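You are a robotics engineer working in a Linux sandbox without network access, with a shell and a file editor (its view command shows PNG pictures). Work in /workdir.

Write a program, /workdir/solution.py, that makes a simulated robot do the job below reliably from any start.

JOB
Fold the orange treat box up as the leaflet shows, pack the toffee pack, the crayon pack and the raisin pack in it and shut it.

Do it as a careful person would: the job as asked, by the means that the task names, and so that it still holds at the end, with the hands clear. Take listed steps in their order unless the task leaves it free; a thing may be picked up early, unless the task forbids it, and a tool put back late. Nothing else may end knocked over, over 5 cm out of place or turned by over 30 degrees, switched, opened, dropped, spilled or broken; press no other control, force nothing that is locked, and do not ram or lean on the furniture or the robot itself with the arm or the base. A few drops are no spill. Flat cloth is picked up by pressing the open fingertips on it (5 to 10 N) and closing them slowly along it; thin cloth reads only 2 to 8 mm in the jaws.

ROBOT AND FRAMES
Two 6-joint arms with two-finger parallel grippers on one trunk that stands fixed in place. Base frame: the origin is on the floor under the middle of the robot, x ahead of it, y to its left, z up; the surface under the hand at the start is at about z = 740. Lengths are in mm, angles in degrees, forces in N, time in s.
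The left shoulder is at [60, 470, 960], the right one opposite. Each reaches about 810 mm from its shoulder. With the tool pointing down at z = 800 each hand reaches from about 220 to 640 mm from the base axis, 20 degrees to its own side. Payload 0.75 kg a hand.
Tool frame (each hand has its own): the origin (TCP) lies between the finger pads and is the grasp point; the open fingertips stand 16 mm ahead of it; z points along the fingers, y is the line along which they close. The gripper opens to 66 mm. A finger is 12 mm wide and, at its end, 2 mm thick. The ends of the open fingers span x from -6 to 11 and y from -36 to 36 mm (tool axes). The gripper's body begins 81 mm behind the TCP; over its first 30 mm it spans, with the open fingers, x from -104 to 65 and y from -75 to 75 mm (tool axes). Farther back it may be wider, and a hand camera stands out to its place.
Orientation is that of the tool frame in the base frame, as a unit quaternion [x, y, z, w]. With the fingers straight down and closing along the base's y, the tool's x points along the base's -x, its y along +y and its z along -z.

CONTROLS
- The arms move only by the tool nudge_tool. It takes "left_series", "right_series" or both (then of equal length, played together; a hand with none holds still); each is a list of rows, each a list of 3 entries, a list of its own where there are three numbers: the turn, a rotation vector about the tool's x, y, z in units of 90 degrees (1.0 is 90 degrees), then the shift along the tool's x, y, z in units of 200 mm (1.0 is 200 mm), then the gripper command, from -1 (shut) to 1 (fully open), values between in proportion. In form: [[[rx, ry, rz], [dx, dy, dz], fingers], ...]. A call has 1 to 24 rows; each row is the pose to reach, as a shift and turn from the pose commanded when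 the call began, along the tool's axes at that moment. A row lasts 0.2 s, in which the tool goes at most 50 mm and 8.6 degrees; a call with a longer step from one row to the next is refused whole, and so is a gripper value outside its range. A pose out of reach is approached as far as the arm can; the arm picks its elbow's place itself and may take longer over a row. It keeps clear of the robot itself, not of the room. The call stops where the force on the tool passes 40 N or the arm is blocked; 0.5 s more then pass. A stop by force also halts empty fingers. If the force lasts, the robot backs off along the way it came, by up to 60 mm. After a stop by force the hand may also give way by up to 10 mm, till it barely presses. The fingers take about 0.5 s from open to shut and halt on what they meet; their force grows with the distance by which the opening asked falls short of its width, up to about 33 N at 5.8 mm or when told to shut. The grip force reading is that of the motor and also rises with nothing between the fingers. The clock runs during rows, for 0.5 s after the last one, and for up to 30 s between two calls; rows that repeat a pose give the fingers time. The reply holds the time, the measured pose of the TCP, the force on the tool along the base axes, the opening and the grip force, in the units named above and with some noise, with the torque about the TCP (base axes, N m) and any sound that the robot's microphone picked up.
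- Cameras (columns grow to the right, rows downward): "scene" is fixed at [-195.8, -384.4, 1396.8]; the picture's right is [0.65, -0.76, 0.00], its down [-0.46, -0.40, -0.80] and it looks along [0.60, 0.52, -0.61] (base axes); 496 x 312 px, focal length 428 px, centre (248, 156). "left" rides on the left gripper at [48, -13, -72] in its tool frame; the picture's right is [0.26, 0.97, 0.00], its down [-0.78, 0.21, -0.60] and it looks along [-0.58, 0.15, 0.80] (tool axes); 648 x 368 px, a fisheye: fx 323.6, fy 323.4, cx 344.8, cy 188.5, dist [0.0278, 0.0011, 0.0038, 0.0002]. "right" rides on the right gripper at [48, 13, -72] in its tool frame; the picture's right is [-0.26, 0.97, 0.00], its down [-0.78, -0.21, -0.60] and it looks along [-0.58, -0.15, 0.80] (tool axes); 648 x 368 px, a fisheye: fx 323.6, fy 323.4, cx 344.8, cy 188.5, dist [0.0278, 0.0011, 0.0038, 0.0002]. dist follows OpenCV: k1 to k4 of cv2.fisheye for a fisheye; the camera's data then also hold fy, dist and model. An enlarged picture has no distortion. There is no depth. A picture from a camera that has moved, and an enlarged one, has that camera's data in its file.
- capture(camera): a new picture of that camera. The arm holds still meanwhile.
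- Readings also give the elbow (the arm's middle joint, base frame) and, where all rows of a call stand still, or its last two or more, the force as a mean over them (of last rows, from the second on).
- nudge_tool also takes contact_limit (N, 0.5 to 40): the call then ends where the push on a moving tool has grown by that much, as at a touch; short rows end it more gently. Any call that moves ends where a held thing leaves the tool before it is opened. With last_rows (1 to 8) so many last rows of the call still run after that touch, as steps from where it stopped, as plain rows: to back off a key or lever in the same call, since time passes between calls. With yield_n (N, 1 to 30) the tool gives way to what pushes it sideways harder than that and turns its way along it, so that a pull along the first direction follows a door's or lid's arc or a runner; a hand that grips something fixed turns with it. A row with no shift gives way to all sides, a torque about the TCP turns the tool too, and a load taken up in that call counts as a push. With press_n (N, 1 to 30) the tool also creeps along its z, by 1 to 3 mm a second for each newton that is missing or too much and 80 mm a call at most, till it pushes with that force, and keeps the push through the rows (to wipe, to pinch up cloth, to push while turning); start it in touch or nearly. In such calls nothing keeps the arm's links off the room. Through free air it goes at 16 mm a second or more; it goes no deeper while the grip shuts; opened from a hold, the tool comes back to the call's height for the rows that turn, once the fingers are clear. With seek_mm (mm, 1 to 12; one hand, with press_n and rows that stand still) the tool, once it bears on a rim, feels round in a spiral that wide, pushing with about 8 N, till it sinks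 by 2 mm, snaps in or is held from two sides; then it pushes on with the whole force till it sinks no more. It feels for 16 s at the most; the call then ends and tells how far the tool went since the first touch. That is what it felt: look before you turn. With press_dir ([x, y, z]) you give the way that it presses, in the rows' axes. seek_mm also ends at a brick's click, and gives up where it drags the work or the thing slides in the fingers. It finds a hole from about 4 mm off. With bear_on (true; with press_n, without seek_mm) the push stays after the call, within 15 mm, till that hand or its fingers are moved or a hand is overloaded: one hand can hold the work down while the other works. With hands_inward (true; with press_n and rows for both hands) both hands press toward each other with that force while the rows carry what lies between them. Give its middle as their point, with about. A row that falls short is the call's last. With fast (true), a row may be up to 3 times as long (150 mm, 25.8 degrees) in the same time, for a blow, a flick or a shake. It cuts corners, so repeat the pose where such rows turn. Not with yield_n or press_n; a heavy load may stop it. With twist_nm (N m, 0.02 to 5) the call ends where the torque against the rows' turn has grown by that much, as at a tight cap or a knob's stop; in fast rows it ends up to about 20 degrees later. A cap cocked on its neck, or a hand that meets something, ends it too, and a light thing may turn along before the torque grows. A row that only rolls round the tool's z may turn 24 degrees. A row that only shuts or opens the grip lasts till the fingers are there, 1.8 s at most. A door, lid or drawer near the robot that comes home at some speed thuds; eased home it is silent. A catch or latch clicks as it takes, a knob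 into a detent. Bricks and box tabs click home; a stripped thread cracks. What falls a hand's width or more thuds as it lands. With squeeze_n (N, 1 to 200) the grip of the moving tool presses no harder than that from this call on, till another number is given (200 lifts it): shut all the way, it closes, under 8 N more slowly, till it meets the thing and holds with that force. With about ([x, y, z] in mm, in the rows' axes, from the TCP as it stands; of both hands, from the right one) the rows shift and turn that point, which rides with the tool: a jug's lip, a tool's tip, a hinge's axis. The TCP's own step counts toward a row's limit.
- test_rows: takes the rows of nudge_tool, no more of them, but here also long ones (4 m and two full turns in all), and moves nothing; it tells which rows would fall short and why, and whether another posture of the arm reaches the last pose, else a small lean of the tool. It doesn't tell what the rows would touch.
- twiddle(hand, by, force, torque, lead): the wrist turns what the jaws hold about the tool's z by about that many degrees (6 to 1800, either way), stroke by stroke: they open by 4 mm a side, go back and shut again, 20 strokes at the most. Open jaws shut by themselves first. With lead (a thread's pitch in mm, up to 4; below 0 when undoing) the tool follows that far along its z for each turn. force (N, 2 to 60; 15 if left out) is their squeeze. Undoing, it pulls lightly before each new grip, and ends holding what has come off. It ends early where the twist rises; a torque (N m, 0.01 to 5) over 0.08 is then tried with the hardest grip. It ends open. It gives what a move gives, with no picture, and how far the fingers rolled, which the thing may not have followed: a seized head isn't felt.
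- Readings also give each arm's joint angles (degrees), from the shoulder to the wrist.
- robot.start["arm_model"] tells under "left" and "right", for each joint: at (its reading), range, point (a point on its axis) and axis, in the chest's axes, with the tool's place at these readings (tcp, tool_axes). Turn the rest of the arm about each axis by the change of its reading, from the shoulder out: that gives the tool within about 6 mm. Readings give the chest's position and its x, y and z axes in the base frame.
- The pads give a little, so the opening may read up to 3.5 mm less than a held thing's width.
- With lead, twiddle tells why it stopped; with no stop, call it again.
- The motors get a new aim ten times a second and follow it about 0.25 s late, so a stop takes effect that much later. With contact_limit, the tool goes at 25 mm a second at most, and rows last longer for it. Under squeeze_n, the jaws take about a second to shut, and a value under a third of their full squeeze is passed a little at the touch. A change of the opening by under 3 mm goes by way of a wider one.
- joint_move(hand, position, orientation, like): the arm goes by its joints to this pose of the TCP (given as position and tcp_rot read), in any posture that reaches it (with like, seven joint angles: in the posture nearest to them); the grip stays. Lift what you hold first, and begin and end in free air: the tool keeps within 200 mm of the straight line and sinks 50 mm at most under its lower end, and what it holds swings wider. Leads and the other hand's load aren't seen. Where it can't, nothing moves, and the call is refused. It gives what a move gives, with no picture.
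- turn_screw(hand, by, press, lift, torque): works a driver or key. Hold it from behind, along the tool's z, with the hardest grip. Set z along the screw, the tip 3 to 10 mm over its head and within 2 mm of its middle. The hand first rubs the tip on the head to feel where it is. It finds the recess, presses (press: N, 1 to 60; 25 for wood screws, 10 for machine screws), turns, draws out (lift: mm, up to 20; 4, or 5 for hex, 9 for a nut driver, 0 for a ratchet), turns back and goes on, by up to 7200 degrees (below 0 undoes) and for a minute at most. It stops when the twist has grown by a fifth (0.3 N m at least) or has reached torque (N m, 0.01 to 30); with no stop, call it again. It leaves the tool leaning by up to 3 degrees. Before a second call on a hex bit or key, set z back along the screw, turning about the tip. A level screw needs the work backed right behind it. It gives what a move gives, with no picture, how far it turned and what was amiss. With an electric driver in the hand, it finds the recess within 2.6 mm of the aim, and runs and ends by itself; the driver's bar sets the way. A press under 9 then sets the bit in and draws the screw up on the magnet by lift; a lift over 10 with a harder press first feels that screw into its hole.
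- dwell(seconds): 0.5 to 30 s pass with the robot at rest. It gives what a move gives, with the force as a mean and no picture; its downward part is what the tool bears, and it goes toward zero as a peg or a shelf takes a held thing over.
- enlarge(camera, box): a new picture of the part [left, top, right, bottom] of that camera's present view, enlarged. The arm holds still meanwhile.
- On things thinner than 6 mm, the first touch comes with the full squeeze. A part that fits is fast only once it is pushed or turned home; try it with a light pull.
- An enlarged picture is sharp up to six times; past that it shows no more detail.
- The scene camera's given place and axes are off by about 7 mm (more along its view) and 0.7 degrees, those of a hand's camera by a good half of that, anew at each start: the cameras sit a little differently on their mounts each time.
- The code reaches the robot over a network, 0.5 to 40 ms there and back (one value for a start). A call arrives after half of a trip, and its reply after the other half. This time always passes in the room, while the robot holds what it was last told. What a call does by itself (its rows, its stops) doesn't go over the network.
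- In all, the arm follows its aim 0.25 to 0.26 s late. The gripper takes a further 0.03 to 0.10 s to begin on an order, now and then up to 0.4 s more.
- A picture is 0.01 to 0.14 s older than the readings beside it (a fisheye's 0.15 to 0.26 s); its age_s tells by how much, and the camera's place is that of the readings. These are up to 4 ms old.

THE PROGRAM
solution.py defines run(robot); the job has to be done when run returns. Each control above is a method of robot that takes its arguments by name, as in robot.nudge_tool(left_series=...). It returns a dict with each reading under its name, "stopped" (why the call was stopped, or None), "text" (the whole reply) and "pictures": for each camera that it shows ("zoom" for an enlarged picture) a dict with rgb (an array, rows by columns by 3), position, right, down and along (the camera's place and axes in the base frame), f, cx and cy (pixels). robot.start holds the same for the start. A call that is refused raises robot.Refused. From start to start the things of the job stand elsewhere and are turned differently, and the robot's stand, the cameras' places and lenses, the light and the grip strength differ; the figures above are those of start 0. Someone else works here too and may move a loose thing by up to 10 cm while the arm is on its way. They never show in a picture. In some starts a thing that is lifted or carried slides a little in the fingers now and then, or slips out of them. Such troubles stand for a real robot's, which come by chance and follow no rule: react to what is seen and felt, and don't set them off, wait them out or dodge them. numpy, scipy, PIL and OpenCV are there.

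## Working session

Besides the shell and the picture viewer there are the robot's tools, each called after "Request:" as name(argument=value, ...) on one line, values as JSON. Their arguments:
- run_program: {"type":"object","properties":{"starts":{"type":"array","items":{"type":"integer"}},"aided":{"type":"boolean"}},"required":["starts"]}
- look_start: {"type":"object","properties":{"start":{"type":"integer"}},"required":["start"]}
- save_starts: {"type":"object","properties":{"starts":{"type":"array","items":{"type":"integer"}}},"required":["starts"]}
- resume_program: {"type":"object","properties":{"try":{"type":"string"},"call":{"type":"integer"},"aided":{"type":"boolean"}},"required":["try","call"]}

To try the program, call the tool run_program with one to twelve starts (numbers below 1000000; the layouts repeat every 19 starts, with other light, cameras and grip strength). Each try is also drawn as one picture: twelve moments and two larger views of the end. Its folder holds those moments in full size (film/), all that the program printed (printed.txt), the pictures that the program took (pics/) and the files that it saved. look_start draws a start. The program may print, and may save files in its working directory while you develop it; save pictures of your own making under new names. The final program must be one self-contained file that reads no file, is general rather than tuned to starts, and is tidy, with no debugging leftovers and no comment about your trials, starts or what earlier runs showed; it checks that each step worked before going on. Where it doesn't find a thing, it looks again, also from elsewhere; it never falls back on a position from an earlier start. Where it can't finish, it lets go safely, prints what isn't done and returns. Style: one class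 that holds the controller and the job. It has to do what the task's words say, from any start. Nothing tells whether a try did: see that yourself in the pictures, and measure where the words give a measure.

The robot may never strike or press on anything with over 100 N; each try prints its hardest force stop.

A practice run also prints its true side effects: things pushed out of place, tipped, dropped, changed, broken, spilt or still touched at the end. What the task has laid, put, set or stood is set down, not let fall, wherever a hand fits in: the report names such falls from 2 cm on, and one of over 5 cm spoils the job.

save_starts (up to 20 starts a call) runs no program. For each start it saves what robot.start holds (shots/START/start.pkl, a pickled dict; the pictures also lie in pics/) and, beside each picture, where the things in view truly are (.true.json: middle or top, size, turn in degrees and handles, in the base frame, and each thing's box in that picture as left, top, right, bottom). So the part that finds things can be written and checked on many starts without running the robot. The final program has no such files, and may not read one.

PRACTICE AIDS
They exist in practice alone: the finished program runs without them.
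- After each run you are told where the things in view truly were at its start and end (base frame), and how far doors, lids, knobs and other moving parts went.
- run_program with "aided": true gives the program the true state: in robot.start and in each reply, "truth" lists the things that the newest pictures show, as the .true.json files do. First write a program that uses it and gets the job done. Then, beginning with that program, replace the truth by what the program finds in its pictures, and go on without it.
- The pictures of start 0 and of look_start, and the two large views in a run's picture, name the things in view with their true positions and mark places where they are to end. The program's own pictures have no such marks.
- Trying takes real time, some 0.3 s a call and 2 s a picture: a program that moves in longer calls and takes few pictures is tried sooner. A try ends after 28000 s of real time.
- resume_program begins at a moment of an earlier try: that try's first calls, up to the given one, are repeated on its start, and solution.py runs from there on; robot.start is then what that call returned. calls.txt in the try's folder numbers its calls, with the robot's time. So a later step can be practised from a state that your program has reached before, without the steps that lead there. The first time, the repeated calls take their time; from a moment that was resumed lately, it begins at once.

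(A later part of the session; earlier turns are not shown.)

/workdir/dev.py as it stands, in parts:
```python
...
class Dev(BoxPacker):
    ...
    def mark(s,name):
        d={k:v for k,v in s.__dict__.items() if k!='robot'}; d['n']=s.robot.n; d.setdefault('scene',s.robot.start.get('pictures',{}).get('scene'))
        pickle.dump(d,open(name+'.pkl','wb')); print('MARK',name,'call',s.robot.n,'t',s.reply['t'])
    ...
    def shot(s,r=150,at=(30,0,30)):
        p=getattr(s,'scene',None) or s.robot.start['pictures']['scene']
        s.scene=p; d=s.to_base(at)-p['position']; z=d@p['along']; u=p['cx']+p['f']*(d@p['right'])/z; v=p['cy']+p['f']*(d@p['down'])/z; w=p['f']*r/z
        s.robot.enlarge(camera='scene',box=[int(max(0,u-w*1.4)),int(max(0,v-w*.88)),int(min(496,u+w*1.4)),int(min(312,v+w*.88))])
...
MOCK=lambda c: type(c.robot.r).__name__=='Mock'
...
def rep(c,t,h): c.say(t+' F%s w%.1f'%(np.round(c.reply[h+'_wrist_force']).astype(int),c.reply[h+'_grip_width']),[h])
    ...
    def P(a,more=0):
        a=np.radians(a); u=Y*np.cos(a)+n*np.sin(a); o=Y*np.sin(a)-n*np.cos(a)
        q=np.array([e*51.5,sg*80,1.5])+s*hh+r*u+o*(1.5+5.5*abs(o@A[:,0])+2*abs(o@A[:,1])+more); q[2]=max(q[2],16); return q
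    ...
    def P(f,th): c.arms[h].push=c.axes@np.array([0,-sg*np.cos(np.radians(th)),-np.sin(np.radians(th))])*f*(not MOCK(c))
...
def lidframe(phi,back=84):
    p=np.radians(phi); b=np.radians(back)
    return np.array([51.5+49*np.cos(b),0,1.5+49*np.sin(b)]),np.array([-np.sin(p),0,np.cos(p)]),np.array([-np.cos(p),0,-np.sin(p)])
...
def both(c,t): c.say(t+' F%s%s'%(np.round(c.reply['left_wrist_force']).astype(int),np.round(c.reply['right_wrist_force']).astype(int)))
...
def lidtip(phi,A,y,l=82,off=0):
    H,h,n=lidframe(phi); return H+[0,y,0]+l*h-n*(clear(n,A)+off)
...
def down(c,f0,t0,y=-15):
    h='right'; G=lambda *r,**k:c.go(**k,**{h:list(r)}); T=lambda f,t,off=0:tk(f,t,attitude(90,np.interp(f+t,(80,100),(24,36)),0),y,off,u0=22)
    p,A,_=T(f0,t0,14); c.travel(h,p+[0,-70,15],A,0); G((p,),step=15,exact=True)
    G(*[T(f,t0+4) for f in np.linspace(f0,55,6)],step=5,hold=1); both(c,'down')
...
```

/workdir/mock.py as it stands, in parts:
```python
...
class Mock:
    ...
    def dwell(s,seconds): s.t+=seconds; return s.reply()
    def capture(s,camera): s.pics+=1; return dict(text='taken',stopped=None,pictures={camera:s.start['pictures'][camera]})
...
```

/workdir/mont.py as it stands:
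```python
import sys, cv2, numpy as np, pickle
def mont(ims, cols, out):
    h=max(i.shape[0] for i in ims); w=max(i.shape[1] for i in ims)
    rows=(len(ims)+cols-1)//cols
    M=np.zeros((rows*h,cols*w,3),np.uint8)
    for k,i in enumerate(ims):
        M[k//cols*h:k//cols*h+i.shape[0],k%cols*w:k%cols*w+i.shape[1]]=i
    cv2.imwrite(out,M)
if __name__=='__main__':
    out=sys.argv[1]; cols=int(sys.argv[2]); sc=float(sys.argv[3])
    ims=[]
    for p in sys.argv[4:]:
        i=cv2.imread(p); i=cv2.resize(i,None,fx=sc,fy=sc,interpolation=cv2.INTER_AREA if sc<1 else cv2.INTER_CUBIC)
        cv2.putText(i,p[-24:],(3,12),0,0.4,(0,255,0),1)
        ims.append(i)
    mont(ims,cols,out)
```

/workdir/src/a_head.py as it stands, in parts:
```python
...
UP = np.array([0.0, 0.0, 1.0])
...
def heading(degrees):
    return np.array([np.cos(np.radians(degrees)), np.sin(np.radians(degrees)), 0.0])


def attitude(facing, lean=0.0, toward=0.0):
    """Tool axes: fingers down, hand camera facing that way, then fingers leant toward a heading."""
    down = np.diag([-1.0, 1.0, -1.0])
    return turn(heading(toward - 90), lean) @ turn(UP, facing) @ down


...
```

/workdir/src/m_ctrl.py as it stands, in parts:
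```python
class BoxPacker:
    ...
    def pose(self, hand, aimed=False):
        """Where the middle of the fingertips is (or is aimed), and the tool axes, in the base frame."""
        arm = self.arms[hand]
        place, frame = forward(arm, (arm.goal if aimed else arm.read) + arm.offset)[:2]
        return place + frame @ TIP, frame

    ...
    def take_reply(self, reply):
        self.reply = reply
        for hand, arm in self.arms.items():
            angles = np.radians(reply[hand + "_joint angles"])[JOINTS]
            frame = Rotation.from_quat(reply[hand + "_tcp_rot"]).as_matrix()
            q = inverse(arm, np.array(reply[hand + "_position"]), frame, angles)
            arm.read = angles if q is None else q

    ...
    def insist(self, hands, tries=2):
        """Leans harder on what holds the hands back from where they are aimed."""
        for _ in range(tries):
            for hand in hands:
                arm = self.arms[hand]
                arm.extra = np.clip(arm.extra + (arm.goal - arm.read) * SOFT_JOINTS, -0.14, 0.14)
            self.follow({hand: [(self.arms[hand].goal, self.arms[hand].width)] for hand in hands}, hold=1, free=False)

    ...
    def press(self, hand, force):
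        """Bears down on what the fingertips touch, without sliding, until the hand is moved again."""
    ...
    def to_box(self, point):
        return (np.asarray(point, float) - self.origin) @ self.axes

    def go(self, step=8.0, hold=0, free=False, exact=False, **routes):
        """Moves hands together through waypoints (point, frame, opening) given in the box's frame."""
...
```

Request:
resume_program(try="runs/073_start5", call=348, aided=true)

```text
start 5: the program ran to its end; ended at 681 s after 23 calls; force stops 0; side effects: none; picture: runs/074_start5/film.png
truly, at the start (base frame, mm): orange treat box middle [399.0, 89.0, 741.0], turned -88.0 degrees; toffee pack middle [337.0, -168.0, 749.0], turned -99.0 degrees; orange treat box inside top [403.0, 89.0, 743.0], turned -88.0 degrees; crayon pack middle [540.0, -110.0, 748.0], turned -93.0 degrees; raisin pack middle [519.0, -186.0, 749.0], turned -90.0 degrees; orange treat box back wall middle [475.0, 91.0, 741.0], turned to -0.0 degrees (shut 90.0, open 0.0); orange treat box front wall middle [323.0, 86.0, 741.0], turned to 0.0 degrees (shut 90.0, open 0.0); orange treat box left outer wall middle [395.0, 197.0, 741.0], turned to -0.0 degrees (shut 90.0, open 0.0); orange treat box left back ear middle [470.0, 193.0, 741.0], turned to 0.0 degrees (shut 90.0, open 0.0); orange treat box left front ear middle [321.0, 188.0, 741.0], turned to -0.0 degrees (shut 90.0, open 0.0); orange treat box left wall top middle [394.0, 224.0, 741.0], turned to -0.0 degrees (shut 90.0, open 0.0); orange treat box right outer wall middle [403.0, -19.0, 741.0], turned to -0.0 degrees (shut 90.0, open 0.0); orange treat box left inner wall middle [393.0, 251.0, 741.0], turned to 0.0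 degrees (shut 90.0, open 0.0); orange treat box right back ear middle [477.0, -11.0, 741.0], turned to 0.0 degrees (shut 90.0, open 0.0); orange treat box right front ear middle [328.0, -16.0, 741.0], turned to -0.0 degrees (shut 90.0, open 0.0); orange treat box lid middle [549.0, 94.0, 741.0], turned to -0.0 degrees (shut 90.0, open 0.0)
truly, at the end (base frame, mm): orange treat box middle [435.0, 77.0, 741.0], turned -87.0 degrees; toffee pack middle [436.0, 121.0, 752.0], turned -87.0 degrees; orange treat box inside top [439.0, 78.0, 743.0], turned -87.0 degrees; crayon pack middle [538.0, -112.0, 748.0], turned -97.0 degrees; raisin pack middle [438.0, 29.0, 752.0], turned -87.0 degrees; orange treat box tuck flap middle [406.0, 75.0, 866.0], turned to 66.6 degrees (shut 90.0, open 0.0); orange treat box left lid wing middle [437.0, 151.0, 821.0], turned to 84.4 degrees (shut 90.0, open 0.0); orange treat box lid middle [456.0, 79.0, 831.0], turned to 34.8 degrees (shut 90.0, open 0.0); orange treat box left wall top middle [431.0, 157.0, 791.0], turned to 80.1 degrees (shut 90.0, open 0.0); orange treat box front wall middle [381.0, 74.0, 766.0], turned to 83.2 degrees (shut 90.0, open 0.0); orange treat box right lid wing middle [446.0, 4.0, 821.0], turned to 84.2 degrees (shut 90.0, open 0.0); orange treat box left outer wall middle [430.0, 161.0, 766.0], turned to 89.5 degrees (shut 90.0, open 0.0); orange treat box left inner wall middle [431.0, 154.0, 768.0], turned to 98.9 degrees (shut 90.0, open 0.0); orange treat box right wall top middle [440.0, -3.0, 791.0], turned to 86.6 degrees (shut 90.0, open 0.0); orange treat box left front ear middle [398.0, 155.0, 767.0], turned to 89.4 degrees (shut 90.0, open 0.0); orange treat box right front ear middle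 [408.0, -5.0, 767.0], turned to 89.5 degrees (shut 90.0, open 0.0)
truly, parts that move: orange treat box back wall turns from 90 (shut) to 0 (open) degrees: -0 at the start, -0 to 91.6 on the way, 91.6 at the end; orange treat box front wall turns from 90 (shut) to 0 (open) degrees: 0 at the start, 0 to 83.2 on the way, 83.2 at the end; orange treat box left outer wall turns from 90 (shut) to 0 (open) degrees: -0 at the start, -0 to 89.5 on the way, 89.5 at the end; orange treat box left back ear turns from 90 (shut) to 0 (open) degrees: 0 at the start, 0 to 0 on the way, 0 at the end; orange treat box left front ear turns from 90 (shut) to 0 (open) degrees: -0 at the start, -0 to 89.4 on the way, 89.4 at the end; orange treat box left wall top turns from 90 (shut) to 0 (open) degrees: -0 at the start, -0 to 80.1 on the way, 80.1 at the end; orange treat box right outer wall turns from 90 (shut) to 0 (open) degrees: -0 at the start, -0 to 89.4 on the way, 89.4 at the end; orange treat box left inner wall turns from 90 (shut) to 0 (open) degrees: 0 at the start, 0 to 98.9 on the way, 98.9 at the end
350 back 2.5 F[-4  1  2] w0.0 R[-46.3 -12.4  57. ] e[0.4 2.7 3.4] box[5. 1. 1.] 1 t0 F=83 B=92 LID=65 TK=98 rfe=90 lo=90 lt=80 ro=89 rt=87 ri=92 lw=88 rw=88
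352 back 5.0 F[-4 -4  3] w0.0 R[-43.  -14.4  57.2] e[1.2 0.6 2.3] box[5. 1. 1.] 1 t0 F=83 B=92 LID=64 TK=105 rfe=90 lo=90 lt=80 ro=89 rt=87 ri=92 lw=88 rw=88
354 back 7.5 F[-4  1  2] w0.0 R[-41.8 -14.7  57.1] e[-0.1  0.3  1. ] box[5. 1. 1.] 1 t0 F=83 B=92 LID=64 TK=106 rfe=90 lo=90 lt=80 ro=89 rt=87 ri=92 lw=88 rw=88
356 back 10.0 F[-4  0  2] w0.0 R[-37.1 -15.1  57.8] e[ 2.1 -0.1  0.4] box[5. 1. 1.] 1 t0 F=83 B=92 LID=63 TK=114 rfe=90 lo=90 lt=80 ro=89 rt=87 ri=92 lw=88 rw=88
358 back 12.5 F[-4 -4  3] w0.0 R[-35.4 -15.2  60. ] e[ 1.3 -0.2  1.5] box[5. 1. 1.] 1 t0 F=83 B=92 LID=61 TK=116 rfe=90 lo=90 lt=80 ro=89 rt=87 ri=92 lw=88 rw=88
MARK in call 358 t 634.5
360 let go F[-2 -1 19][ 1  0 -2] L[71.1  0.2  1.1] e[-0.2  0.2 -0.3] R[-62.8 -15.7  96.8] e[ 0.4 -0.7 -0.5] box[5. 0. 1.] 1 t0 F=83 B=92 LID=43 TK=67 rfe=90 lo=90 lt=80 ro=89 rt=87 ri=92 lw=86 rw=86
361 left off F[ 4 -4  0][ 0  2 -1] L[ 73.2 149.3 113.9] e[ 2.1 -0.9  2.8] R[-62.4 -15.   99.2] e[0.8 0.  1.9] box[5. 0. 1.] 1 t0 F=83 B=92 LID=38 TK=67 rfe=90 lo=90 lt=80 ro=89 rt=87 ri=92 lw=85 rw=85
362 wait F[ 3 -3  0][ 1  3 -2] L[ 70.1 149.  114.3] e[ 1.4 -0.   3.2] R[-67.  -13.1 101.6] e[1.4 0.8 4.3] box[0. 0. 1.] 0 t0 F=83 B=92 LID=38 TK=67 rfe=90 lo=90 lt=80 ro=89 rt=87 ri=92 lw=85 rw=85
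367 home F[ 2 -2 -1][0 0 1] L[ 70.1 149.3 115.4] e[1.3 0.3 4.2] R[-27.5  -0.1  51.9] e[ 1.  -0.   2.5] box[37.  8.  1.] 2 t0 F=83 B=92 LID=35 TK=67 rfe=90 lo=90 lt=80 ro=89 rt=87 ri=92 lw=84 rw=84
368 pressed F[ 2 -1 -1][0 0 1] L[ 70.1 149.4 115.6] e[1.3 0.4 4.4] R[-40.3 -10.3  28.3] e[-12.9 -10.3 -23.6] box[37.  8.  1.] 2 t0 F=83 B=92 LID=35 TK=67 rfe=90 lo=90 lt=80 ro=89 rt=87 ri=92 lw=84 rw=84
MARK home call 368 t 657.4
369 off F[ 2 -1 -1][ 0  0 -2] L[ 70.2 149.4 116. ] e[1.5 0.4 4.9] R[-28.6  -0.6 122.8] e[-0.3 -0.6 -1.2] box[37.  8.  1.] 2 t0 F=83 B=92 LID=35 TK=67 rfe=90 lo=90 lt=80 ro=89 rt=87 ri=92 lw=84 rw=84
370 later F[ 1 -1 -1][ 0  2 -1] L[ 71.1 149.2 118.7] e[2.4 0.2 7.6] R[-29.    1.5 130.8] e[-0.6  1.5  6.8] box[37.  8.  1.] 2 t0 F=83 B=92 LID=35 TK=67 rfe=90 lo=90 lt=80 ro=89 rt=87 ri=92 lw=84 rw=84
```

```bash
cd /workdir; ./sh 44 | sed 's/ l[ti]=[0-9]*//g; s/ r[ti]=[0-9]*//g; s/ [lr][fb]e=90//g; s/L\[[^]]*\] e\[[^]]*\]//'; rm -f v/a.png; python3 mont.py v/a.png 2 0.8 $(./last)/pics/*.png
```

```text
350 back 2.5 F[-4  1  2] w0.0 R[-46.3 -12.4  57. ] e[0.4 2.7 3.4] box[5. 1. 1.] 1 t0 F=83 B=92 LID=65 TK=98 lw=88 rw=88
352 back 5.0 F[-4 -4  3] w0.0 R[-43.  -14.4  57.2] e[1.2 0.6 2.3] box[5. 1. 1.] 1 t0 F=83 B=92 LID=64 TK=105 lw=88 rw=88
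354 back 7.5 F[-4  1  2] w0.0 R[-41.8 -14.7  57.1] e[-0.1  0.3  1. ] box[5. 1. 1.] 1 t0 F=83 B=92 LID=64 TK=106 lw=88 rw=88
356 back 10.0 F[-4  0  2] w0.0 R[-37.1 -15.1  57.8] e[ 2.1 -0.1  0.4] box[5. 1. 1.] 1 t0 F=83 B=92 LID=63 TK=114 lw=88 rw=88
358 back 12.5 F[-4 -4  3] w0.0 R[-35.4 -15.2  60. ] e[ 1.3 -0.2  1.5] box[5. 1. 1.] 1 t0 F=83 B=92 LID=61 TK=116 lw=88 rw=88
MARK in call 358 t 634.5
360 let go F[-2 -1 19][ 1  0 -2]  R[-62.8 -15.7  96.8] e[ 0.4 -0.7 -0.5] box[5. 0. 1.] 1 t0 F=83 B=92 LID=43 TK=67 lw=86 rw=86
361 left off F[ 4 -4  0][ 0  2 -1]  R[-62.4 -15.   99.2] e[0.8 0.  1.9] box[5. 0. 1.] 1 t0 F=83 B=92 LID=38 TK=67 lw=85 rw=85
362 wait F[ 3 -3  0][ 1  3 -2]  R[-67.  -13.1 101.6] e[1.4 0.8 4.3] box[0. 0. 1.] 0 t0 F=83 B=92 LID=38 TK=67 lw=85 rw=85
367 home F[ 2 -2 -1][0 0 1]  R[-27.5  -0.1  51.9] e[ 1.  -0.   2.5] box[37.  8.  1.] 2 t0 F=83 B=92 LID=35 TK=67 lw=84 rw=84
368 pressed F[ 2 -1 -1][0 0 1]  R[-40.3 -10.3  28.3] e[-12.9 -10.3 -23.6] box[37.  8.  1.] 2 t0 F=83 B=92 LID=35 TK=67 lw=84 rw=84
MARK home call 368 t 657.4
369 off F[ 2 -1 -1][ 0  0 -2]  R[-28.6  -0.6 122.8] e[-0.3 -0.6 -1.2] box[37.  8.  1.] 2 t0 F=83 B=92 LID=35 TK=67 lw=84 rw=84
370 later F[ 1 -1 -1][ 0  2 -1]  R[-29.    1.5 130.8] e[-0.6  1.5  6.8] box[37.  8.  1.] 2 t0 F=83 B=92 LID=35 TK=67 lw=84 rw=84
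```

```bash
cd /workdir; cat >> dev.py <<'EOF'
def vee(f,t,u0=27,y=-12,w=None,back=92,dx=0):
    lean=float(np.clip(np.interp(f+t,(100,160),(36,48))+(f-58)*.25*(f>58),30,52)); A=attitude(90,lean,0); d=heading(0)*np.cos(np.radians(lean))+UP*np.sin(np.radians(lean))
    H,hh,n=lidframe(f,back); a=np.radians(t); o=hh*np.sin(a)-n*np.cos(a)
    p=H+[dx,y,0]+100*hh+u0*(hh*np.cos(a)+n*np.sin(a))+o*1.5
    if w is None: w=((p-[dx,0,0]-H)@n+1.5)/(-d@n)
    return p+d*w/2,A,w
def shut6(c,top=104,dx=0):
    h='right'; G=lambda *r,**k:c.go(**k,**{h:list(r)})
    G(vee(55,55,24,w=10),vee(55,55,24,w=29),step=8,hold=2); both(c,'opened')
    for f,t in ((55,70),(56,86),(57,top-5),(58,top)):
        G(vee(f,t,w=29,dx=dx*(t>80)),step=4,hold=1); c.insist([h],1); rep(c,'%d %d'%(f,t),h)
    c.robot.capture(camera='right')
    for f in (64,70,75):
        G(vee(f,top,dx=dx),step=4,hold=1); c.insist([h],1); rep(c,'%d'%f,h)
    c.mark('down')
    for k in range(1,5):
        if MOCK(c) or (c.pose(h)[0]-c.pose(h,True)[0])[2]<6: break
        G(vee(75,top,dx=dx+2*k),step=4,hold=1); c.insist([h],1); rep(c,'more',h)
    c.mark('entered'); c.robot.capture(camera='right')
    A=attitude(90,48,0); d=A[:,1]*np.sign(A[2,1]); P=lambda f,w,off=0:(lidframe(f,92)[0]+[dx,-12,0]+88*lidframe(f,92)[1]-(1.5+off)*lidframe(f,92)[2]-d*w/2,A,w)
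    c.arms[h].extra*=.4; G(P(76,36),step=3); c.arms[h].extra*=0; G(P(77,52),step=3,hold=2); both(c,'opened')
    G(P(84,52),P(92,52,-3),step=4,hold=2); both(c,'home'); G(P(92,52,-8),step=4,hold=2); both(c,'pressed'); c.mark('home')
    p=c.to_box(c.pose('left')[0]); c.go(step=15,left=[(p+[4,0,6],),(p+[10,0,70],),(p+[0,150,110],)]); both(c,'left off')
    G(P(90,52,6),P(90,52,70),step=10,hold=3); both(c,'off'); c.take_reply(c.robot.dwell(seconds=20)); both(c,'later')
EOF
cat > ex/e48.py <<'EOF'
def run(robot):
    c=Dev(robot,state='/workdir/runs/070_start5/stop.pkl'); tb=(lambda:None) if MOCK(c) else c.true_box
    shut6(c,106,6); c.shot(90,(0,0,50))
EOF
./b ex/e48.py; python3 mock.py 5 | grep -v '^[0-9]'
```

```text
MARK down call 346 t 16.1
MARK entered call 346 t 16.1
MARK home call 351 t 22.5
mock ok t=49 calls=21 pics=3
left [34. 32. 38. -6. 68. 32.] [46. 63. 80. -6. 83. 45.]
right [ 73.  49.  58. -60.  62.   1.] [ 77.  59.  63. -40.  67.  20.]
```

Request:
resume_program(try="runs/070_start5", call=330, aided=true)

```text
start 5: the program crashed; ended at 628 s after 22 calls; force stops 0; side effects: treat box flap is still touched; treat box back is still touched; picture: runs/075_start5/film.png
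truly, at the start (base frame, mm): orange treat box middle [399.0, 89.0, 741.0], turned -88.0 degrees; toffee pack middle [337.0, -168.0, 749.0], turned -99.0 degrees; orange treat box inside top [403.0, 89.0, 743.0], turned -88.0 degrees; crayon pack middle [540.0, -110.0, 748.0], turned -93.0 degrees; raisin pack middle [519.0, -186.0, 749.0], turned -90.0 degrees; orange treat box back wall middle [475.0, 91.0, 741.0], turned to -0.0 degrees (shut 90.0, open 0.0); orange treat box front wall middle [323.0, 86.0, 741.0], turned to 0.0 degrees (shut 90.0, open 0.0); orange treat box left outer wall middle [395.0, 197.0, 741.0], turned to -0.0 degrees (shut 90.0, open 0.0); orange treat box left back ear middle [470.0, 193.0, 741.0], turned to 0.0 degrees (shut 90.0, open 0.0); orange treat box left front ear middle [321.0, 188.0, 741.0], turned to -0.0 degrees (shut 90.0, open 0.0); orange treat box left wall top middle [394.0, 224.0, 741.0], turned to -0.0 degrees (shut 90.0, open 0.0); orange treat box right outer wall middle [403.0, -19.0, 741.0], turned to -0.0 degrees (shut 90.0, open 0.0); orange treat box left inner wall middle [393.0, 251.0, 741.0], turned to 0.0 degrees (shut 90.0, open 0.0); orange treat box right back ear middle [477.0, -11.0, 741.0], turned to 0.0 degrees (shut 90.0, open 0.0); orange treat box right front ear middle [328.0, -16.0, 741.0], turned to -0.0 degrees (shut 90.0, open 0.0); orange treat box lid middle [549.0, 94.0, 741.0], turned to -0.0 degrees (shut 90.0, open 0.0)
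truly, at the end (base frame, mm): orange treat box middle [410.0, 79.0, 741.0], turned -88.0 degrees; crayon pack middle [538.0, -112.0, 748.0], turned -97.0 degrees; raisin pack middle [411.0, 30.0, 752.0], turned -89.0 degrees; orange treat box tuck flap middle [353.0, 76.0, 806.0], turned to 70.8 degrees (shut 90.0, open 0.0); orange treat box back wall middle [461.0, 81.0, 766.0], turned to 91.6 degrees (shut 90.0, open 0.0); orange treat box front wall middle [356.0, 77.0, 766.0], turned to 83.2 degrees (shut 90.0, open 0.0); orange treat box lid middle [413.0, 79.0, 806.0], turned to 69.9 degrees (shut 90.0, open 0.0); orange treat box right lid wing middle [409.0, 6.0, 790.0], turned to 87.9 degrees (shut 90.0, open 0.0); orange treat box right front ear middle [381.0, -2.0, 767.0], turned to 89.5 degrees (shut 90.0, open 0.0); orange treat box right inner wall middle [413.0, 3.0, 767.0], turned to 92.5 degrees (shut 90.0, open 0.0); orange treat box right wall top middle [413.0, -1.0, 791.0], turned to 86.6 degrees (shut 90.0, open 0.0); orange treat box right outer wall middle [413.0, -5.0, 766.0], turned to 89.4 degrees (shut 90.0, open 0.0); orange treat box left lid wing middle [403.0, 151.0, 790.0], turned to 88.0 degrees (shut 90.0, open 0.0); orange treat box left outer wall middle [407.0, 162.0, 766.0], turned to 89.5 degrees (shut 90.0, open 0.0); orange treat box left wall top middle [407.0, 159.0, 791.0], turned to 80.1 degrees (shut 90.0, open 0.0); ball of twine middle [633.0, 315.0, 776.0], turned -98.0 degrees
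truly, parts that move: orange treat box back wall turns from 90 (shut) to 0 (open) degrees: -0 at the start, -0 to 91.6 on the way, 91.6 at the end; orange treat box front wall turns from 90 (shut) to 0 (open) degrees: 0 at the start, 0 to 83.2 on the way, 83.2 at the end; orange treat box left outer wall turns from 90 (shut) to 0 (open) degrees: -0 at the start, -0 to 89.5 on the way, 89.5 at the end; orange treat box left back ear turns from 90 (shut) to 0 (open) degrees: 0 at the start, 0 to 0 on the way, 0 at the end; orange treat box left front ear turns from 90 (shut) to 0 (open) degrees: -0 at the start, -0 to -0 on the way, -0 at the end; orange treat box left wall top turns from 90 (shut) to 0 (open) degrees: -0 at the start, -0 to 80.1 on the way, 80.1 at the end; orange treat box right outer wall turns from 90 (shut) to 0 (open) degrees: -0 at the start, -0 to 89.4 on the way, 89.4 at the end; orange treat box left inner wall turns from 90 (shut) to 0 (open) degrees: 0 at the start, 0 to 0 on the way, 0 at the end
3 rfe=90 lo=90 lt=80 ro=89 rt=87 ri=92 lw=87 rw=87
337 57 101 F[-15  -6  13] w28.8 R[-35.3  -6.9  97.9] e[-5.5  5.1  6.8] box[6. 6. 2.] -1 t0 F=83 B=92 LID=52 TK=85 rfe=90 lo=90 lt=80 ro=89 rt=87 ri=92 lw=87 rw=87
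339 58 106 F[-19 -12  13] w28.8 R[-34.1  -6.3  99.5] e[-5.9  5.7 10.8] box[6. 6. 2.] -1 t0 F=83 B=92 LID=51 TK=86 rfe=90 lo=90 lt=80 ro=89 rt=87 ri=92 lw=87 rw=87
342 64 F[-20  -6  15] w28.8 R[-34.   -2.4  95.5] e[-3.1  9.6 16.5] box[ 9. 10.  2.] -1 t0 F=83 B=92 LID=53 TK=86 rfe=90 lo=90 lt=80 ro=89 rt=87 ri=92 lw=87 rw=87
344 70 F[-22  -3  13] w28.5 R[-38.9  -0.5  83.4] e[-6.6 11.5 14.1] box[10. 11.  2.] -2 t1 F=83 B=92 LID=62 TK=79 rfe=90 lo=90 lt=80 ro=89 rt=87 ri=92 lw=88 rw=88
346 75 F[-21   0  10] w28.8 R[-38.2  -1.8  73.6] e[-5.7 10.2 12.3] box[15. 12.  1.] 1 t0 F=83 B=92 LID=67 TK=74 rfe=90 lo=90 lt=80 ro=89 rt=87 ri=92 lw=88 rw=88
MARK down call 346 t 622.1
348 more F[-19   5   8] w28.8 R[-38.   -3.4  71. ] e[-7.5  8.6  9.7] box[16. 11.  1.] 2 t0 F=83 B=92 LID=69 TK=72 rfe=90 lo=90 lt=80 ro=89 rt=87 ri=92 lw=88 rw=88
350 more F[-26  -4   9] w28.8 R[-37.8  -3.7  70.5] e[-9.3  8.3  9.3] box[16. 11.  1.] 2 t0 F=83 B=92 LID=69 TK=72 rfe=90 lo=90 lt=80 ro=89 rt=87 ri=92 lw=88 rw=88
   ! 352 stops so far: 1 | stopped in row 2 (right hand): the arm was blocked (hand on something outside); the commanded pose is now the measured one
Traceback (most recent call last):
  File "solution.py", line 996, in run
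    shut6(c,106,6); c.shot(90,(0,0,50))
    ~~~~~^^^^^^^^^
  File "solution.py", line 987, in shut6
    G(vee(75,top,dx=dx+2*k),step=4,hold=1); c.insist([h],1); rep(c,'more',h)
                                            ~~~~~~~~^^^^^^^
  File "solution.py", line 329, in insist
    self.follow({hand: [(self.arms[hand].goal, self.arms[hand].width)] for hand in hands}, hold=1, free=False)
    ~~~~~~~~~~~^^^^^^^^^^^^^^^^^^^^^^^^^^^^^^^^^^^^^^^^^^^^^^^^^^^^^^^^^^^^^^^^^^^^^^^^^^^^^^^^^^^^^^^^^^^^^^^
  File "solution.py", line 287, in follow
    self.send(tracks)
    ~~~~~~~~~^^^^^^^^
  File "solution.py", line 268, in send
    raise GiveUp("a move was cut short: " + stopped)
<run_path>.GiveUp: a move was cut short: stopped in row 2 (right hand): the arm was blocked (hand on something outside); the commanded pose is now the measured one
```

```bash
cd /workdir; ./sh 44 | sed 's/ l[ti]=[0-9]*//g; s/ r[ti]=[0-9]*//g; s/ [lr][fb]e=90//g; s/L\[[^]]*\] e\[[^]]*\]//'; rm -f v/a.png; python3 mont.py v/a.png 2 0.8 $(./last)/pics/*.png
```

```text
331 opened F[ 0 -2 19][-3 -7  1]  R[-44.5 -12.1 112.4] e[-0.8 -0.1  2.5] box[3. 2. 1.] 0 t0 F=83 B=92 LID=50 TK=56 lw=87 rw=87
333 55 70 F[-2 -6  2] w28.8 R[-44.6 -12.  103.6] e[-0.4  0.   0.5] box[5. 2. 1.] 0 t0 F=83 B=92 LID=53 TK=63 lw=87 rw=87
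335 56 86 F[-9 -4  9] w28.8 R[-35.5  -9.9 100.3] e[-1.   2.1  4.2] box[5. 3. 1.] 0 t0 F=83 B=92 LID=50 TK=83 lw=87 rw=87
337 57 101 F[-15  -6  13] w28.8 R[-35.3  -6.9  97.9] e[-5.5  5.1  6.8] box[6. 6. 2.] -1 t0 F=83 B=92 LID=52 TK=85 lw=87 rw=87
339 58 106 F[-19 -12  13] w28.8 R[-34.1  -6.3  99.5] e[-5.9  5.7 10.8] box[6. 6. 2.] -1 t0 F=83 B=92 LID=51 TK=86 lw=87 rw=87
342 64 F[-20  -6  15] w28.8 R[-34.   -2.4  95.5] e[-3.1  9.6 16.5] box[ 9. 10.  2.] -1 t0 F=83 B=92 LID=53 TK=86 lw=87 rw=87
344 70 F[-22  -3  13] w28.5 R[-38.9  -0.5  83.4] e[-6.6 11.5 14.1] box[10. 11.  2.] -2 t1 F=83 B=92 LID=62 TK=79 lw=88 rw=88
346 75 F[-21   0  10] w28.8 R[-38.2  -1.8  73.6] e[-5.7 10.2 12.3] box[15. 12.  1.] 1 t0 F=83 B=92 LID=67 TK=74 lw=88 rw=88
MARK down call 346 t 622.1
348 more F[-19   5   8] w28.8 R[-38.   -3.4  71. ] e[-7.5  8.6  9.7] box[16. 11.  1.] 2 t0 F=83 B=92 LID=69 TK=72 lw=88 rw=88
350 more F[-26  -4   9] w28.8 R[-37.8  -3.7  70.5] e[-9.3  8.3  9.3] box[16. 11.  1.] 2 t0 F=83 B=92 LID=69 TK=72 lw=88 rw=88
   ! 352 stops so far: 1 | stopped in row 2 (right hand): the arm was blocked (hand on something outside); the commanded pose is now the measured one
Traceback (most recent call last):
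  File "solution.py", line 996, in run
    shut6(c,106,6); c.shot(90,(0,0,50))
    ~~~~~^^^^^^^^^
  File "solution.py", line 987, in shut6
    G(vee(75,top,dx=dx+2*k),step=4,hold=1); c.insist([h],1); rep(c,'more',h)
                                            ~~~~~~~~^^^^^^^
  File "solution.py", line 329, in insist
    self.follow({hand: [(self.arms[hand].goal, self.arms[hand].width)] for hand in hands}, hold=1, free=False)
    ~~~~~~~~~~~^^^^^^^^^^^^^^^^^^^^^^^^^^^^^^^^^^^^^^^^^^^^^^^^^^^^^^^^^^^^^^^^^^^^^^^^^^^^^^^^^^^^^^^^^^^^^^^
  File "solution.py", line 287, in follow
    self.send(tracks)
    ~~~~~~~~~^^^^^^^^
  File "solution.py", line 268, in send
    raise GiveUp("a move was cut short: " + stopped)
<run_path>.GiveUp: a move was cut short: stopped in row 2 (right hand): the arm was blocked (hand on something outside); the commanded pose is now the measured one
```

```bash
cd /workdir; python3 - <<'EOF'
s=open('dev.py').read()
i=s.index('def shut6'); t=s[i:]
t=t.replace("vee(55,55,24,w=29),step=8,hold=2)","vee(55,55,24,w=29),vee(55,55,24,w=48),step=8,hold=2)").replace("G(vee(f,t,w=29,dx=dx*(t>80))","G(vee(f,t,w=48,dx=dx*(t>60))")
t=t.replace("    c.robot.capture(camera='right')\n    for f in (64,70,75):","    c.mark('folded'); G(vee(58,top,w=38,dx=dx),vee(58,top,dx=dx),step=2,hold=2); c.insist([h],1); rep(c,'closed',h); c.robot.capture(camera='right')\n    for f in (64,70,75):")
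open('dev.py','w').write(s[:i]+t)
EOF
./b ex/e48.py; python3 mock.py 5 | grep -v '^[0-9]'
```

```text
MARK folded call 339 t 9.9
MARK down call 348 t 19.5
MARK entered call 348 t 19.5
MARK home call 353 t 25.9
mock ok t=53 calls=23 pics=3
left [34. 32. 38. -6. 68. 32.] [46. 63. 80. -6. 83. 45.]
right [ 73.  49.  57. -60.  62.  -0.] [ 77.  59.  63. -40.  67.  20.]
```

Request:
resume_program(try="runs/070_start5", call=330, aided=true)

```text
start 5: the program ran to its end; ended at 660 s after 27 calls; force stops 0; side effects: none; picture: runs/076_start5/film.png
truly, at the start (base frame, mm): orange treat box middle [399.0, 89.0, 741.0], turned -88.0 degrees; toffee pack middle [337.0, -168.0, 749.0], turned -99.0 degrees; orange treat box inside top [403.0, 89.0, 743.0], turned -88.0 degrees; crayon pack middle [540.0, -110.0, 748.0], turned -93.0 degrees; raisin pack middle [519.0, -186.0, 749.0], turned -90.0 degrees; orange treat box back wall middle [475.0, 91.0, 741.0], turned to -0.0 degrees (shut 90.0, open 0.0); orange treat box front wall middle [323.0, 86.0, 741.0], turned to 0.0 degrees (shut 90.0, open 0.0); orange treat box left outer wall middle [395.0, 197.0, 741.0], turned to -0.0 degrees (shut 90.0, open 0.0); orange treat box left back ear middle [470.0, 193.0, 741.0], turned to 0.0 degrees (shut 90.0, open 0.0); orange treat box left front ear middle [321.0, 188.0, 741.0], turned to -0.0 degrees (shut 90.0, open 0.0); orange treat box left wall top middle [394.0, 224.0, 741.0], turned to -0.0 degrees (shut 90.0, open 0.0); orange treat box right outer wall middle [403.0, -19.0, 741.0], turned to -0.0 degrees (shut 90.0, open 0.0); orange treat box left inner wall middle [393.0, 251.0, 741.0], turned to 0.0 degrees (shut 90.0,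 open 0.0); orange treat box right back ear middle [477.0, -11.0, 741.0], turned to 0.0 degrees (shut 90.0, open 0.0); orange treat box right front ear middle [328.0, -16.0, 741.0], turned to -0.0 degrees (shut 90.0, open 0.0); orange treat box lid middle [549.0, 94.0, 741.0], turned to -0.0 degrees (shut 90.0, open 0.0)
truly, at the end (base frame, mm): orange treat box middle [411.0, 68.0, 741.0], turned -91.0 degrees; toffee pack middle [394.0, 112.0, 752.0], turned -92.0 degrees; crayon pack middle [538.0, -112.0, 748.0], turned -97.0 degrees; raisin pack middle [385.0, 20.0, 752.0], turned -91.0 degrees; orange treat box tuck flap middle [362.0, 68.0, 783.0], turned to 93.6 degrees (shut 90.0, open 0.0); orange treat box front wall middle [357.0, 69.0, 765.0], turned to 82.4 degrees (shut 90.0, open 0.0); orange treat box lid middle [413.0, 68.0, 797.0], turned to 81.2 degrees (shut 90.0, open 0.0); orange treat box right front ear middle [377.0, -12.0, 767.0], turned to 89.8 degrees (shut 90.0, open 0.0); orange treat box right wall top middle [410.0, -13.0, 791.0], turned to 84.2 degrees (shut 90.0, open 0.0); orange treat box left wall top middle [413.0, 148.0, 791.0], turned to 80.1 degrees (shut 90.0, open 0.0); orange treat box right lid wing middle [408.0, -5.0, 780.0], turned to 88.3 degrees (shut 90.0, open 0.0); orange treat box left front ear middle [381.0, 148.0, 767.0], turned to 89.7 degrees (shut 90.0, open 0.0); orange treat box left lid wing middle [411.0, 140.0, 780.0], turned to 88.3 degrees (shut 90.0, open 0.0); orange treat box right inner wall middle [410.0, -9.0, 767.0], turned to 94.9 degrees (shut 90.0, open 0.0); orange treat box left outer wall middle [413.0, 151.0, 766.0], turned to 89.5 degrees (shut 90.0, open 0.0); orange treat box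 right outer wall middle [410.0, -16.0, 766.0], turned to 89.4 degrees (shut 90.0, open 0.0)
truly, parts that move: orange treat box back wall turns from 90 (shut) to 0 (open) degrees: -0 at the start, -0 to 91.6 on the way, 91 at the end; orange treat box front wall turns from 90 (shut) to 0 (open) degrees: 0 at the start, 0 to 83.3 on the way, 82.4 at the end; orange treat box left outer wall turns from 90 (shut) to 0 (open) degrees: -0 at the start, -0 to 89.5 on the way, 89.5 at the end; orange treat box left back ear turns from 90 (shut) to 0 (open) degrees: 0 at the start, 0 to 0 on the way, 0 at the end; orange treat box left front ear turns from 90 (shut) to 0 (open) degrees: -0 at the start, -0 to 89.7 on the way, 89.7 at the end; orange treat box left wall top turns from 90 (shut) to 0 (open) degrees: -0 at the start, -0 to 80.1 on the way, 80.1 at the end; orange treat box right outer wall turns from 90 (shut) to 0 (open) degrees: -0 at the start, -0 to 89.4 on the way, 89.4 at the end; orange treat box left inner wall turns from 90 (shut) to 0 (open) degrees: 0 at the start, 0 to 98.9 on the way, 98.9 at the end
 TK=78 rfe=90 lo=90 lt=80 ro=89 rt=87 ri=92 lw=87 rw=87
335 56 86 F[-2 -1  3] w47.7 R[-27.7  -9.7 105.2] e[0.1 2.3 2.4] box[5. 2. 1.] 0 t0 F=83 B=92 LID=48 TK=90 rfe=90 lo=90 lt=80 ro=89 rt=87 ri=92 lw=87 rw=87
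337 57 101 F[-4  0  2] w48.0 R[-24.7  -9.9 101.2] e[-1.3  2.1  3. ] box[5. 2. 1.] 1 t0 F=83 B=92 LID=49 TK=98 rfe=90 lo=90 lt=80 ro=89 rt=87 ri=92 lw=87 rw=87
339 58 106 F[-4 -3  2] w47.7 R[-21.6 -11.1  99.6] e[0.3 0.9 3.9] box[5. 2. 1.] 1 t0 F=83 B=92 LID=48 TK=104 rfe=90 lo=90 lt=80 ro=89 rt=87 ri=92 lw=87 rw=87
MARK folded call 339 t 615.0
341 closed F[-1  0  3] w29.4 R[-26.4 -11.8  92.6] e[2.  0.2 4.2] box[5. 2. 1.] 1 t0 F=83 B=92 LID=53 TK=106 rfe=90 lo=90 lt=80 ro=89 rt=87 ri=92 lw=87 rw=87
344 64 F[-2 -2  3] w29.1 R[-30.8 -10.1  80.7] e[0.1 1.9 1.8] box[5. 2. 1.] 0 t0 F=83 B=92 LID=61 TK=104 rfe=90 lo=90 lt=80 ro=89 rt=87 ri=92 lw=88 rw=88
346 70 F[ 0  5 -1] w30.1 R[-32.   -9.5  71.5] e[0.2 2.5 2.2] box[5. 2. 1.] 1 t0 F=83 B=92 LID=66 TK=104 rfe=90 lo=90 lt=80 ro=89 rt=87 ri=92 lw=88 rw=88
348 75 F[-5  0  3] w29.8 R[-34.1  -9.4  62.6] e[-1.6  2.6  1.4] box[5. 2. 1.] 1 t0 F=83 B=92 LID=72 TK=102 rfe=90 lo=90 lt=80 ro=89 rt=87 ri=92 lw=88 rw=88
MARK down call 348 t 625.6
MARK entered call 348 t 625.6
351 opened F[-1  0 18][-3 -2  8] L[71.2  0.2  1. ] e[-0.1  0.2 -0.4] R[-45.7  -9.1  65.4] e[ 1.4  2.9 13. ] box[ 2.  4. 18.] 1 t19 F=83 B=92 LID=71 TK=97 lfe=89 rfe=90 lt=80 ro=89 rt=87 ri=92 lw=88 rw=88
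352 home F[ 2 -3 19][ -8 -15  24] L[71.4  0.4  1. ] e[ 0.1  0.4 -0.5] R[-44.4  -3.5  62.3] e[ 5.1  8.5 35.7] box[ 8.  7. 23.] -2 t25 F=83 B=92 LID=71 TK=96 lfe=89 rfe=90 lt=80 ro=89 rt=87 ri=92 lw=88 rw=88
353 pressed F[ 3 -3 18][-10 -16  27] L[71.4  0.6  0.9] e[ 0.1  0.6 -0.6] R[-44.2  -2.6  62.1] e[ 5.2  9.4 40.6] box[ 8.  7. 23.] -2 t25 F=83 B=92 LID=71 TK=96 lfe=89 rfe=90 lt=80 ro=89 rt=87 ri=92 lw=88 rw=88
MARK home call 353 t 632.8
354 left off F[ 5 -3  0][-5 -7 20] L[ 75.2 151.6 113.7] e[3.8 1.  2.8] R[-45.2   0.3  55.7] e[ 4.1 12.3 34.1] box[10. 10. 33.] -2 t38 F=82 B=91 LID=81 TK=94 lfe=90 rfe=90 lt=80 ro=89 rt=85 ri=94 lw=88 rw=88
355 off F[ 4 -3 -2][ 0  1 -2] L[ 75.1 152.4 113.9] e[3.7 1.8 3. ] R[-46.4 -13.6 101.6] e[ 3.2 -1.6 -1.1] box[18.  0.  1.] -1 t0 F=82 LID=81 TK=94 lfe=90 rfe=90 lo=90 lt=80 li=99 ro=89 rt=84 ri=95 lw=88 rw=88
356 later F[ 1 -1  0][ 0  4 -2] L[ 75.3 153.  116.6] e[3.8 2.4 5.8] R[-46.2 -11.6 109. ] e[3.4 0.4 6.3] box[18.  0.  1.] -1 t0 F=82 LID=81 TK=94 lfe=90 rfe=90 lo=90 lt=80 li=99 ro=89 rt=84 ri=95 lw=88 rw=88
```

```bash
cd /workdir; ./sh 44 | sed 's/ l[ti]=[0-9]*//g; s/ r[ti]=[0-9]*//g; s/ [lr][fb]e=90//g; s/L\[[^]]*\] e\[[^]]*\]//'; rm -f v/a.png; python3 mont.py v/a.png 2 0.8 $(./last)/pics/*.png
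```

```text
331 opened F[ 0 -2 19][-2 -5  1]  R[-37.5 -11.7 117.2] e[-1.2  0.3  1.4] box[5. 2. 1.] 0 t0 F=83 B=92 LID=49 TK=61 lw=87 rw=87
333 55 70 F[-2 -2  3] w48.0 R[-31.4 -10.1 111.4] e[-0.4  1.9  2.1] box[5. 2. 1.] 0 t0 F=83 B=92 LID=47 TK=78 lw=87 rw=87
335 56 86 F[-2 -1  3] w47.7 R[-27.7  -9.7 105.2] e[0.1 2.3 2.4] box[5. 2. 1.] 0 t0 F=83 B=92 LID=48 TK=90 lw=87 rw=87
337 57 101 F[-4  0  2] w48.0 R[-24.7  -9.9 101.2] e[-1.3  2.1  3. ] box[5. 2. 1.] 1 t0 F=83 B=92 LID=49 TK=98 lw=87 rw=87
339 58 106 F[-4 -3  2] w47.7 R[-21.6 -11.1  99.6] e[0.3 0.9 3.9] box[5. 2. 1.] 1 t0 F=83 B=92 LID=48 TK=104 lw=87 rw=87
MARK folded call 339 t 615.0
341 closed F[-1  0  3] w29.4 R[-26.4 -11.8  92.6] e[2.  0.2 4.2] box[5. 2. 1.] 1 t0 F=83 B=92 LID=53 TK=106 lw=87 rw=87
344 64 F[-2 -2  3] w29.1 R[-30.8 -10.1  80.7] e[0.1 1.9 1.8] box[5. 2. 1.] 0 t0 F=83 B=92 LID=61 TK=104 lw=88 rw=88
346 70 F[ 0  5 -1] w30.1 R[-32.   -9.5  71.5] e[0.2 2.5 2.2] box[5. 2. 1.] 1 t0 F=83 B=92 LID=66 TK=104 lw=88 rw=88
348 75 F[-5  0  3] w29.8 R[-34.1  -9.4  62.6] e[-1.6  2.6  1.4] box[5. 2. 1.] 1 t0 F=83 B=92 LID=72 TK=102 lw=88 rw=88
MARK down call 348 t 625.6
MARK entered call 348 t 625.6
351 opened F[-1  0 18][-3 -2  8]  R[-45.7  -9.1  65.4] e[ 1.4  2.9 13. ] box[ 2.  4. 18.] 1 t19 F=83 B=92 LID=71 TK=97 lw=88 rw=88
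352 home F[ 2 -3 19][ -8 -15  24]  R[-44.4  -3.5  62.3] e[ 5.1  8.5 35.7] box[ 8.  7. 23.] -2 t25 F=83 B=92 LID=71 TK=96 lw=88 rw=88
353 pressed F[ 3 -3 18][-10 -16  27]  R[-44.2  -2.6  62.1] e[ 5.2  9.4 40.6] box[ 8.  7. 23.] -2 t25 F=83 B=92 LID=71 TK=96 lw=88 rw=88
MARK home call 353 t 632.8
354 left off F[ 5 -3  0][-5 -7 20]  R[-45.2   0.3  55.7] e[ 4.1 12.3 34.1] box[10. 10. 33.] -2 t38 F=82 B=91 LID=81 TK=94 lw=88 rw=88
355 off F[ 4 -3 -2][ 0  1 -2]  R[-46.4 -13.6 101.6] e[ 3.2 -1.6 -1.1] box[18.  0.  1.] -1 t0 F=82 LID=81 TK=94 lw=88 rw=88
356 later F[ 1 -1  0][ 0  4 -2]  R[-46.2 -11.6 109. ] e[3.4 0.4 6.3] box[18.  0.  1.] -1 t0 F=82 LID=81 TK=94 lw=88 rw=88
```

```bash
cd /workdir; cat >> dev.py <<'EOF'
def home(c,dx=6):
    c.arms['right'].extra*=.5; c.go(step=3,right=[vee(75,100,w=29,dx=dx-2)]); c.arms['right'].extra*=0; c.go(step=3,hold=1,right=[vee(75,100,w=29,dx=dx-5)]); both(c,'eased')
    p=c.to_box(c.pose('left')[0]); A=attitude(0,8,-90); P=lambda f,off=0,l=52:(lidtip(f,A,38,l=l,off=off)+[dx,0,0],A,0)
    c.go(step=15,left=[(p+[5,0,6],),(p+[12,0,70],),(p+[-10,38,90],A,0)]); c.go(step=15,exact=True,left=[P(74,12)]); c.go(step=4,hold=1,left=[P(77,-1)]); both(c,'on')
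    p,B,w=vee(75,100,w=29,dx=dx-5); c.go(step=8,right=[(p+[-10,0,10],),(p+[-50,-60,60],)]); both(c,'right off')
    c.go(step=4,hold=1,left=[P(84,-1),P(92,-2)]); both(c,'home'); c.press('left',12); c.take_reply(c.robot.dwell(seconds=5)); both(c,'pressed')
    c.go(step=10,hold=3,left=[P(90,6),P(90,70)]); both(c,'off'); c.take_reply(c.robot.dwell(seconds=30)); both(c,'later')
EOF
cat > ex/e49.py <<'EOF'
def run(robot):
    c=Dev(robot,state='/workdir/runs/076_start5/down.pkl'); tb=(lambda:None) if MOCK(c) else c.true_box
    home(c); c.shot(90,(0,0,50))
EOF
./b ex/e49.py; python3 mock.py 5 | grep -v '^[0-9]'
```

```text
   GAP call 5 [18 18]
   GAP call 7 [18 18]
   GAP call 8 [15 12  8  6  6]
   GAP call 9 [ 8 13 19 26 33 40 47 55 60 64 69 74 80]
mock ok t=54 calls=12 pics=1
left [43. 31. 37. -6. 52. 38.] [47. 63. 86.  1. 83. 44.]
right [ 76.  37.  62. -61.  63.  20.] [ 81.  56.  87. -59.  65.  28.]
```

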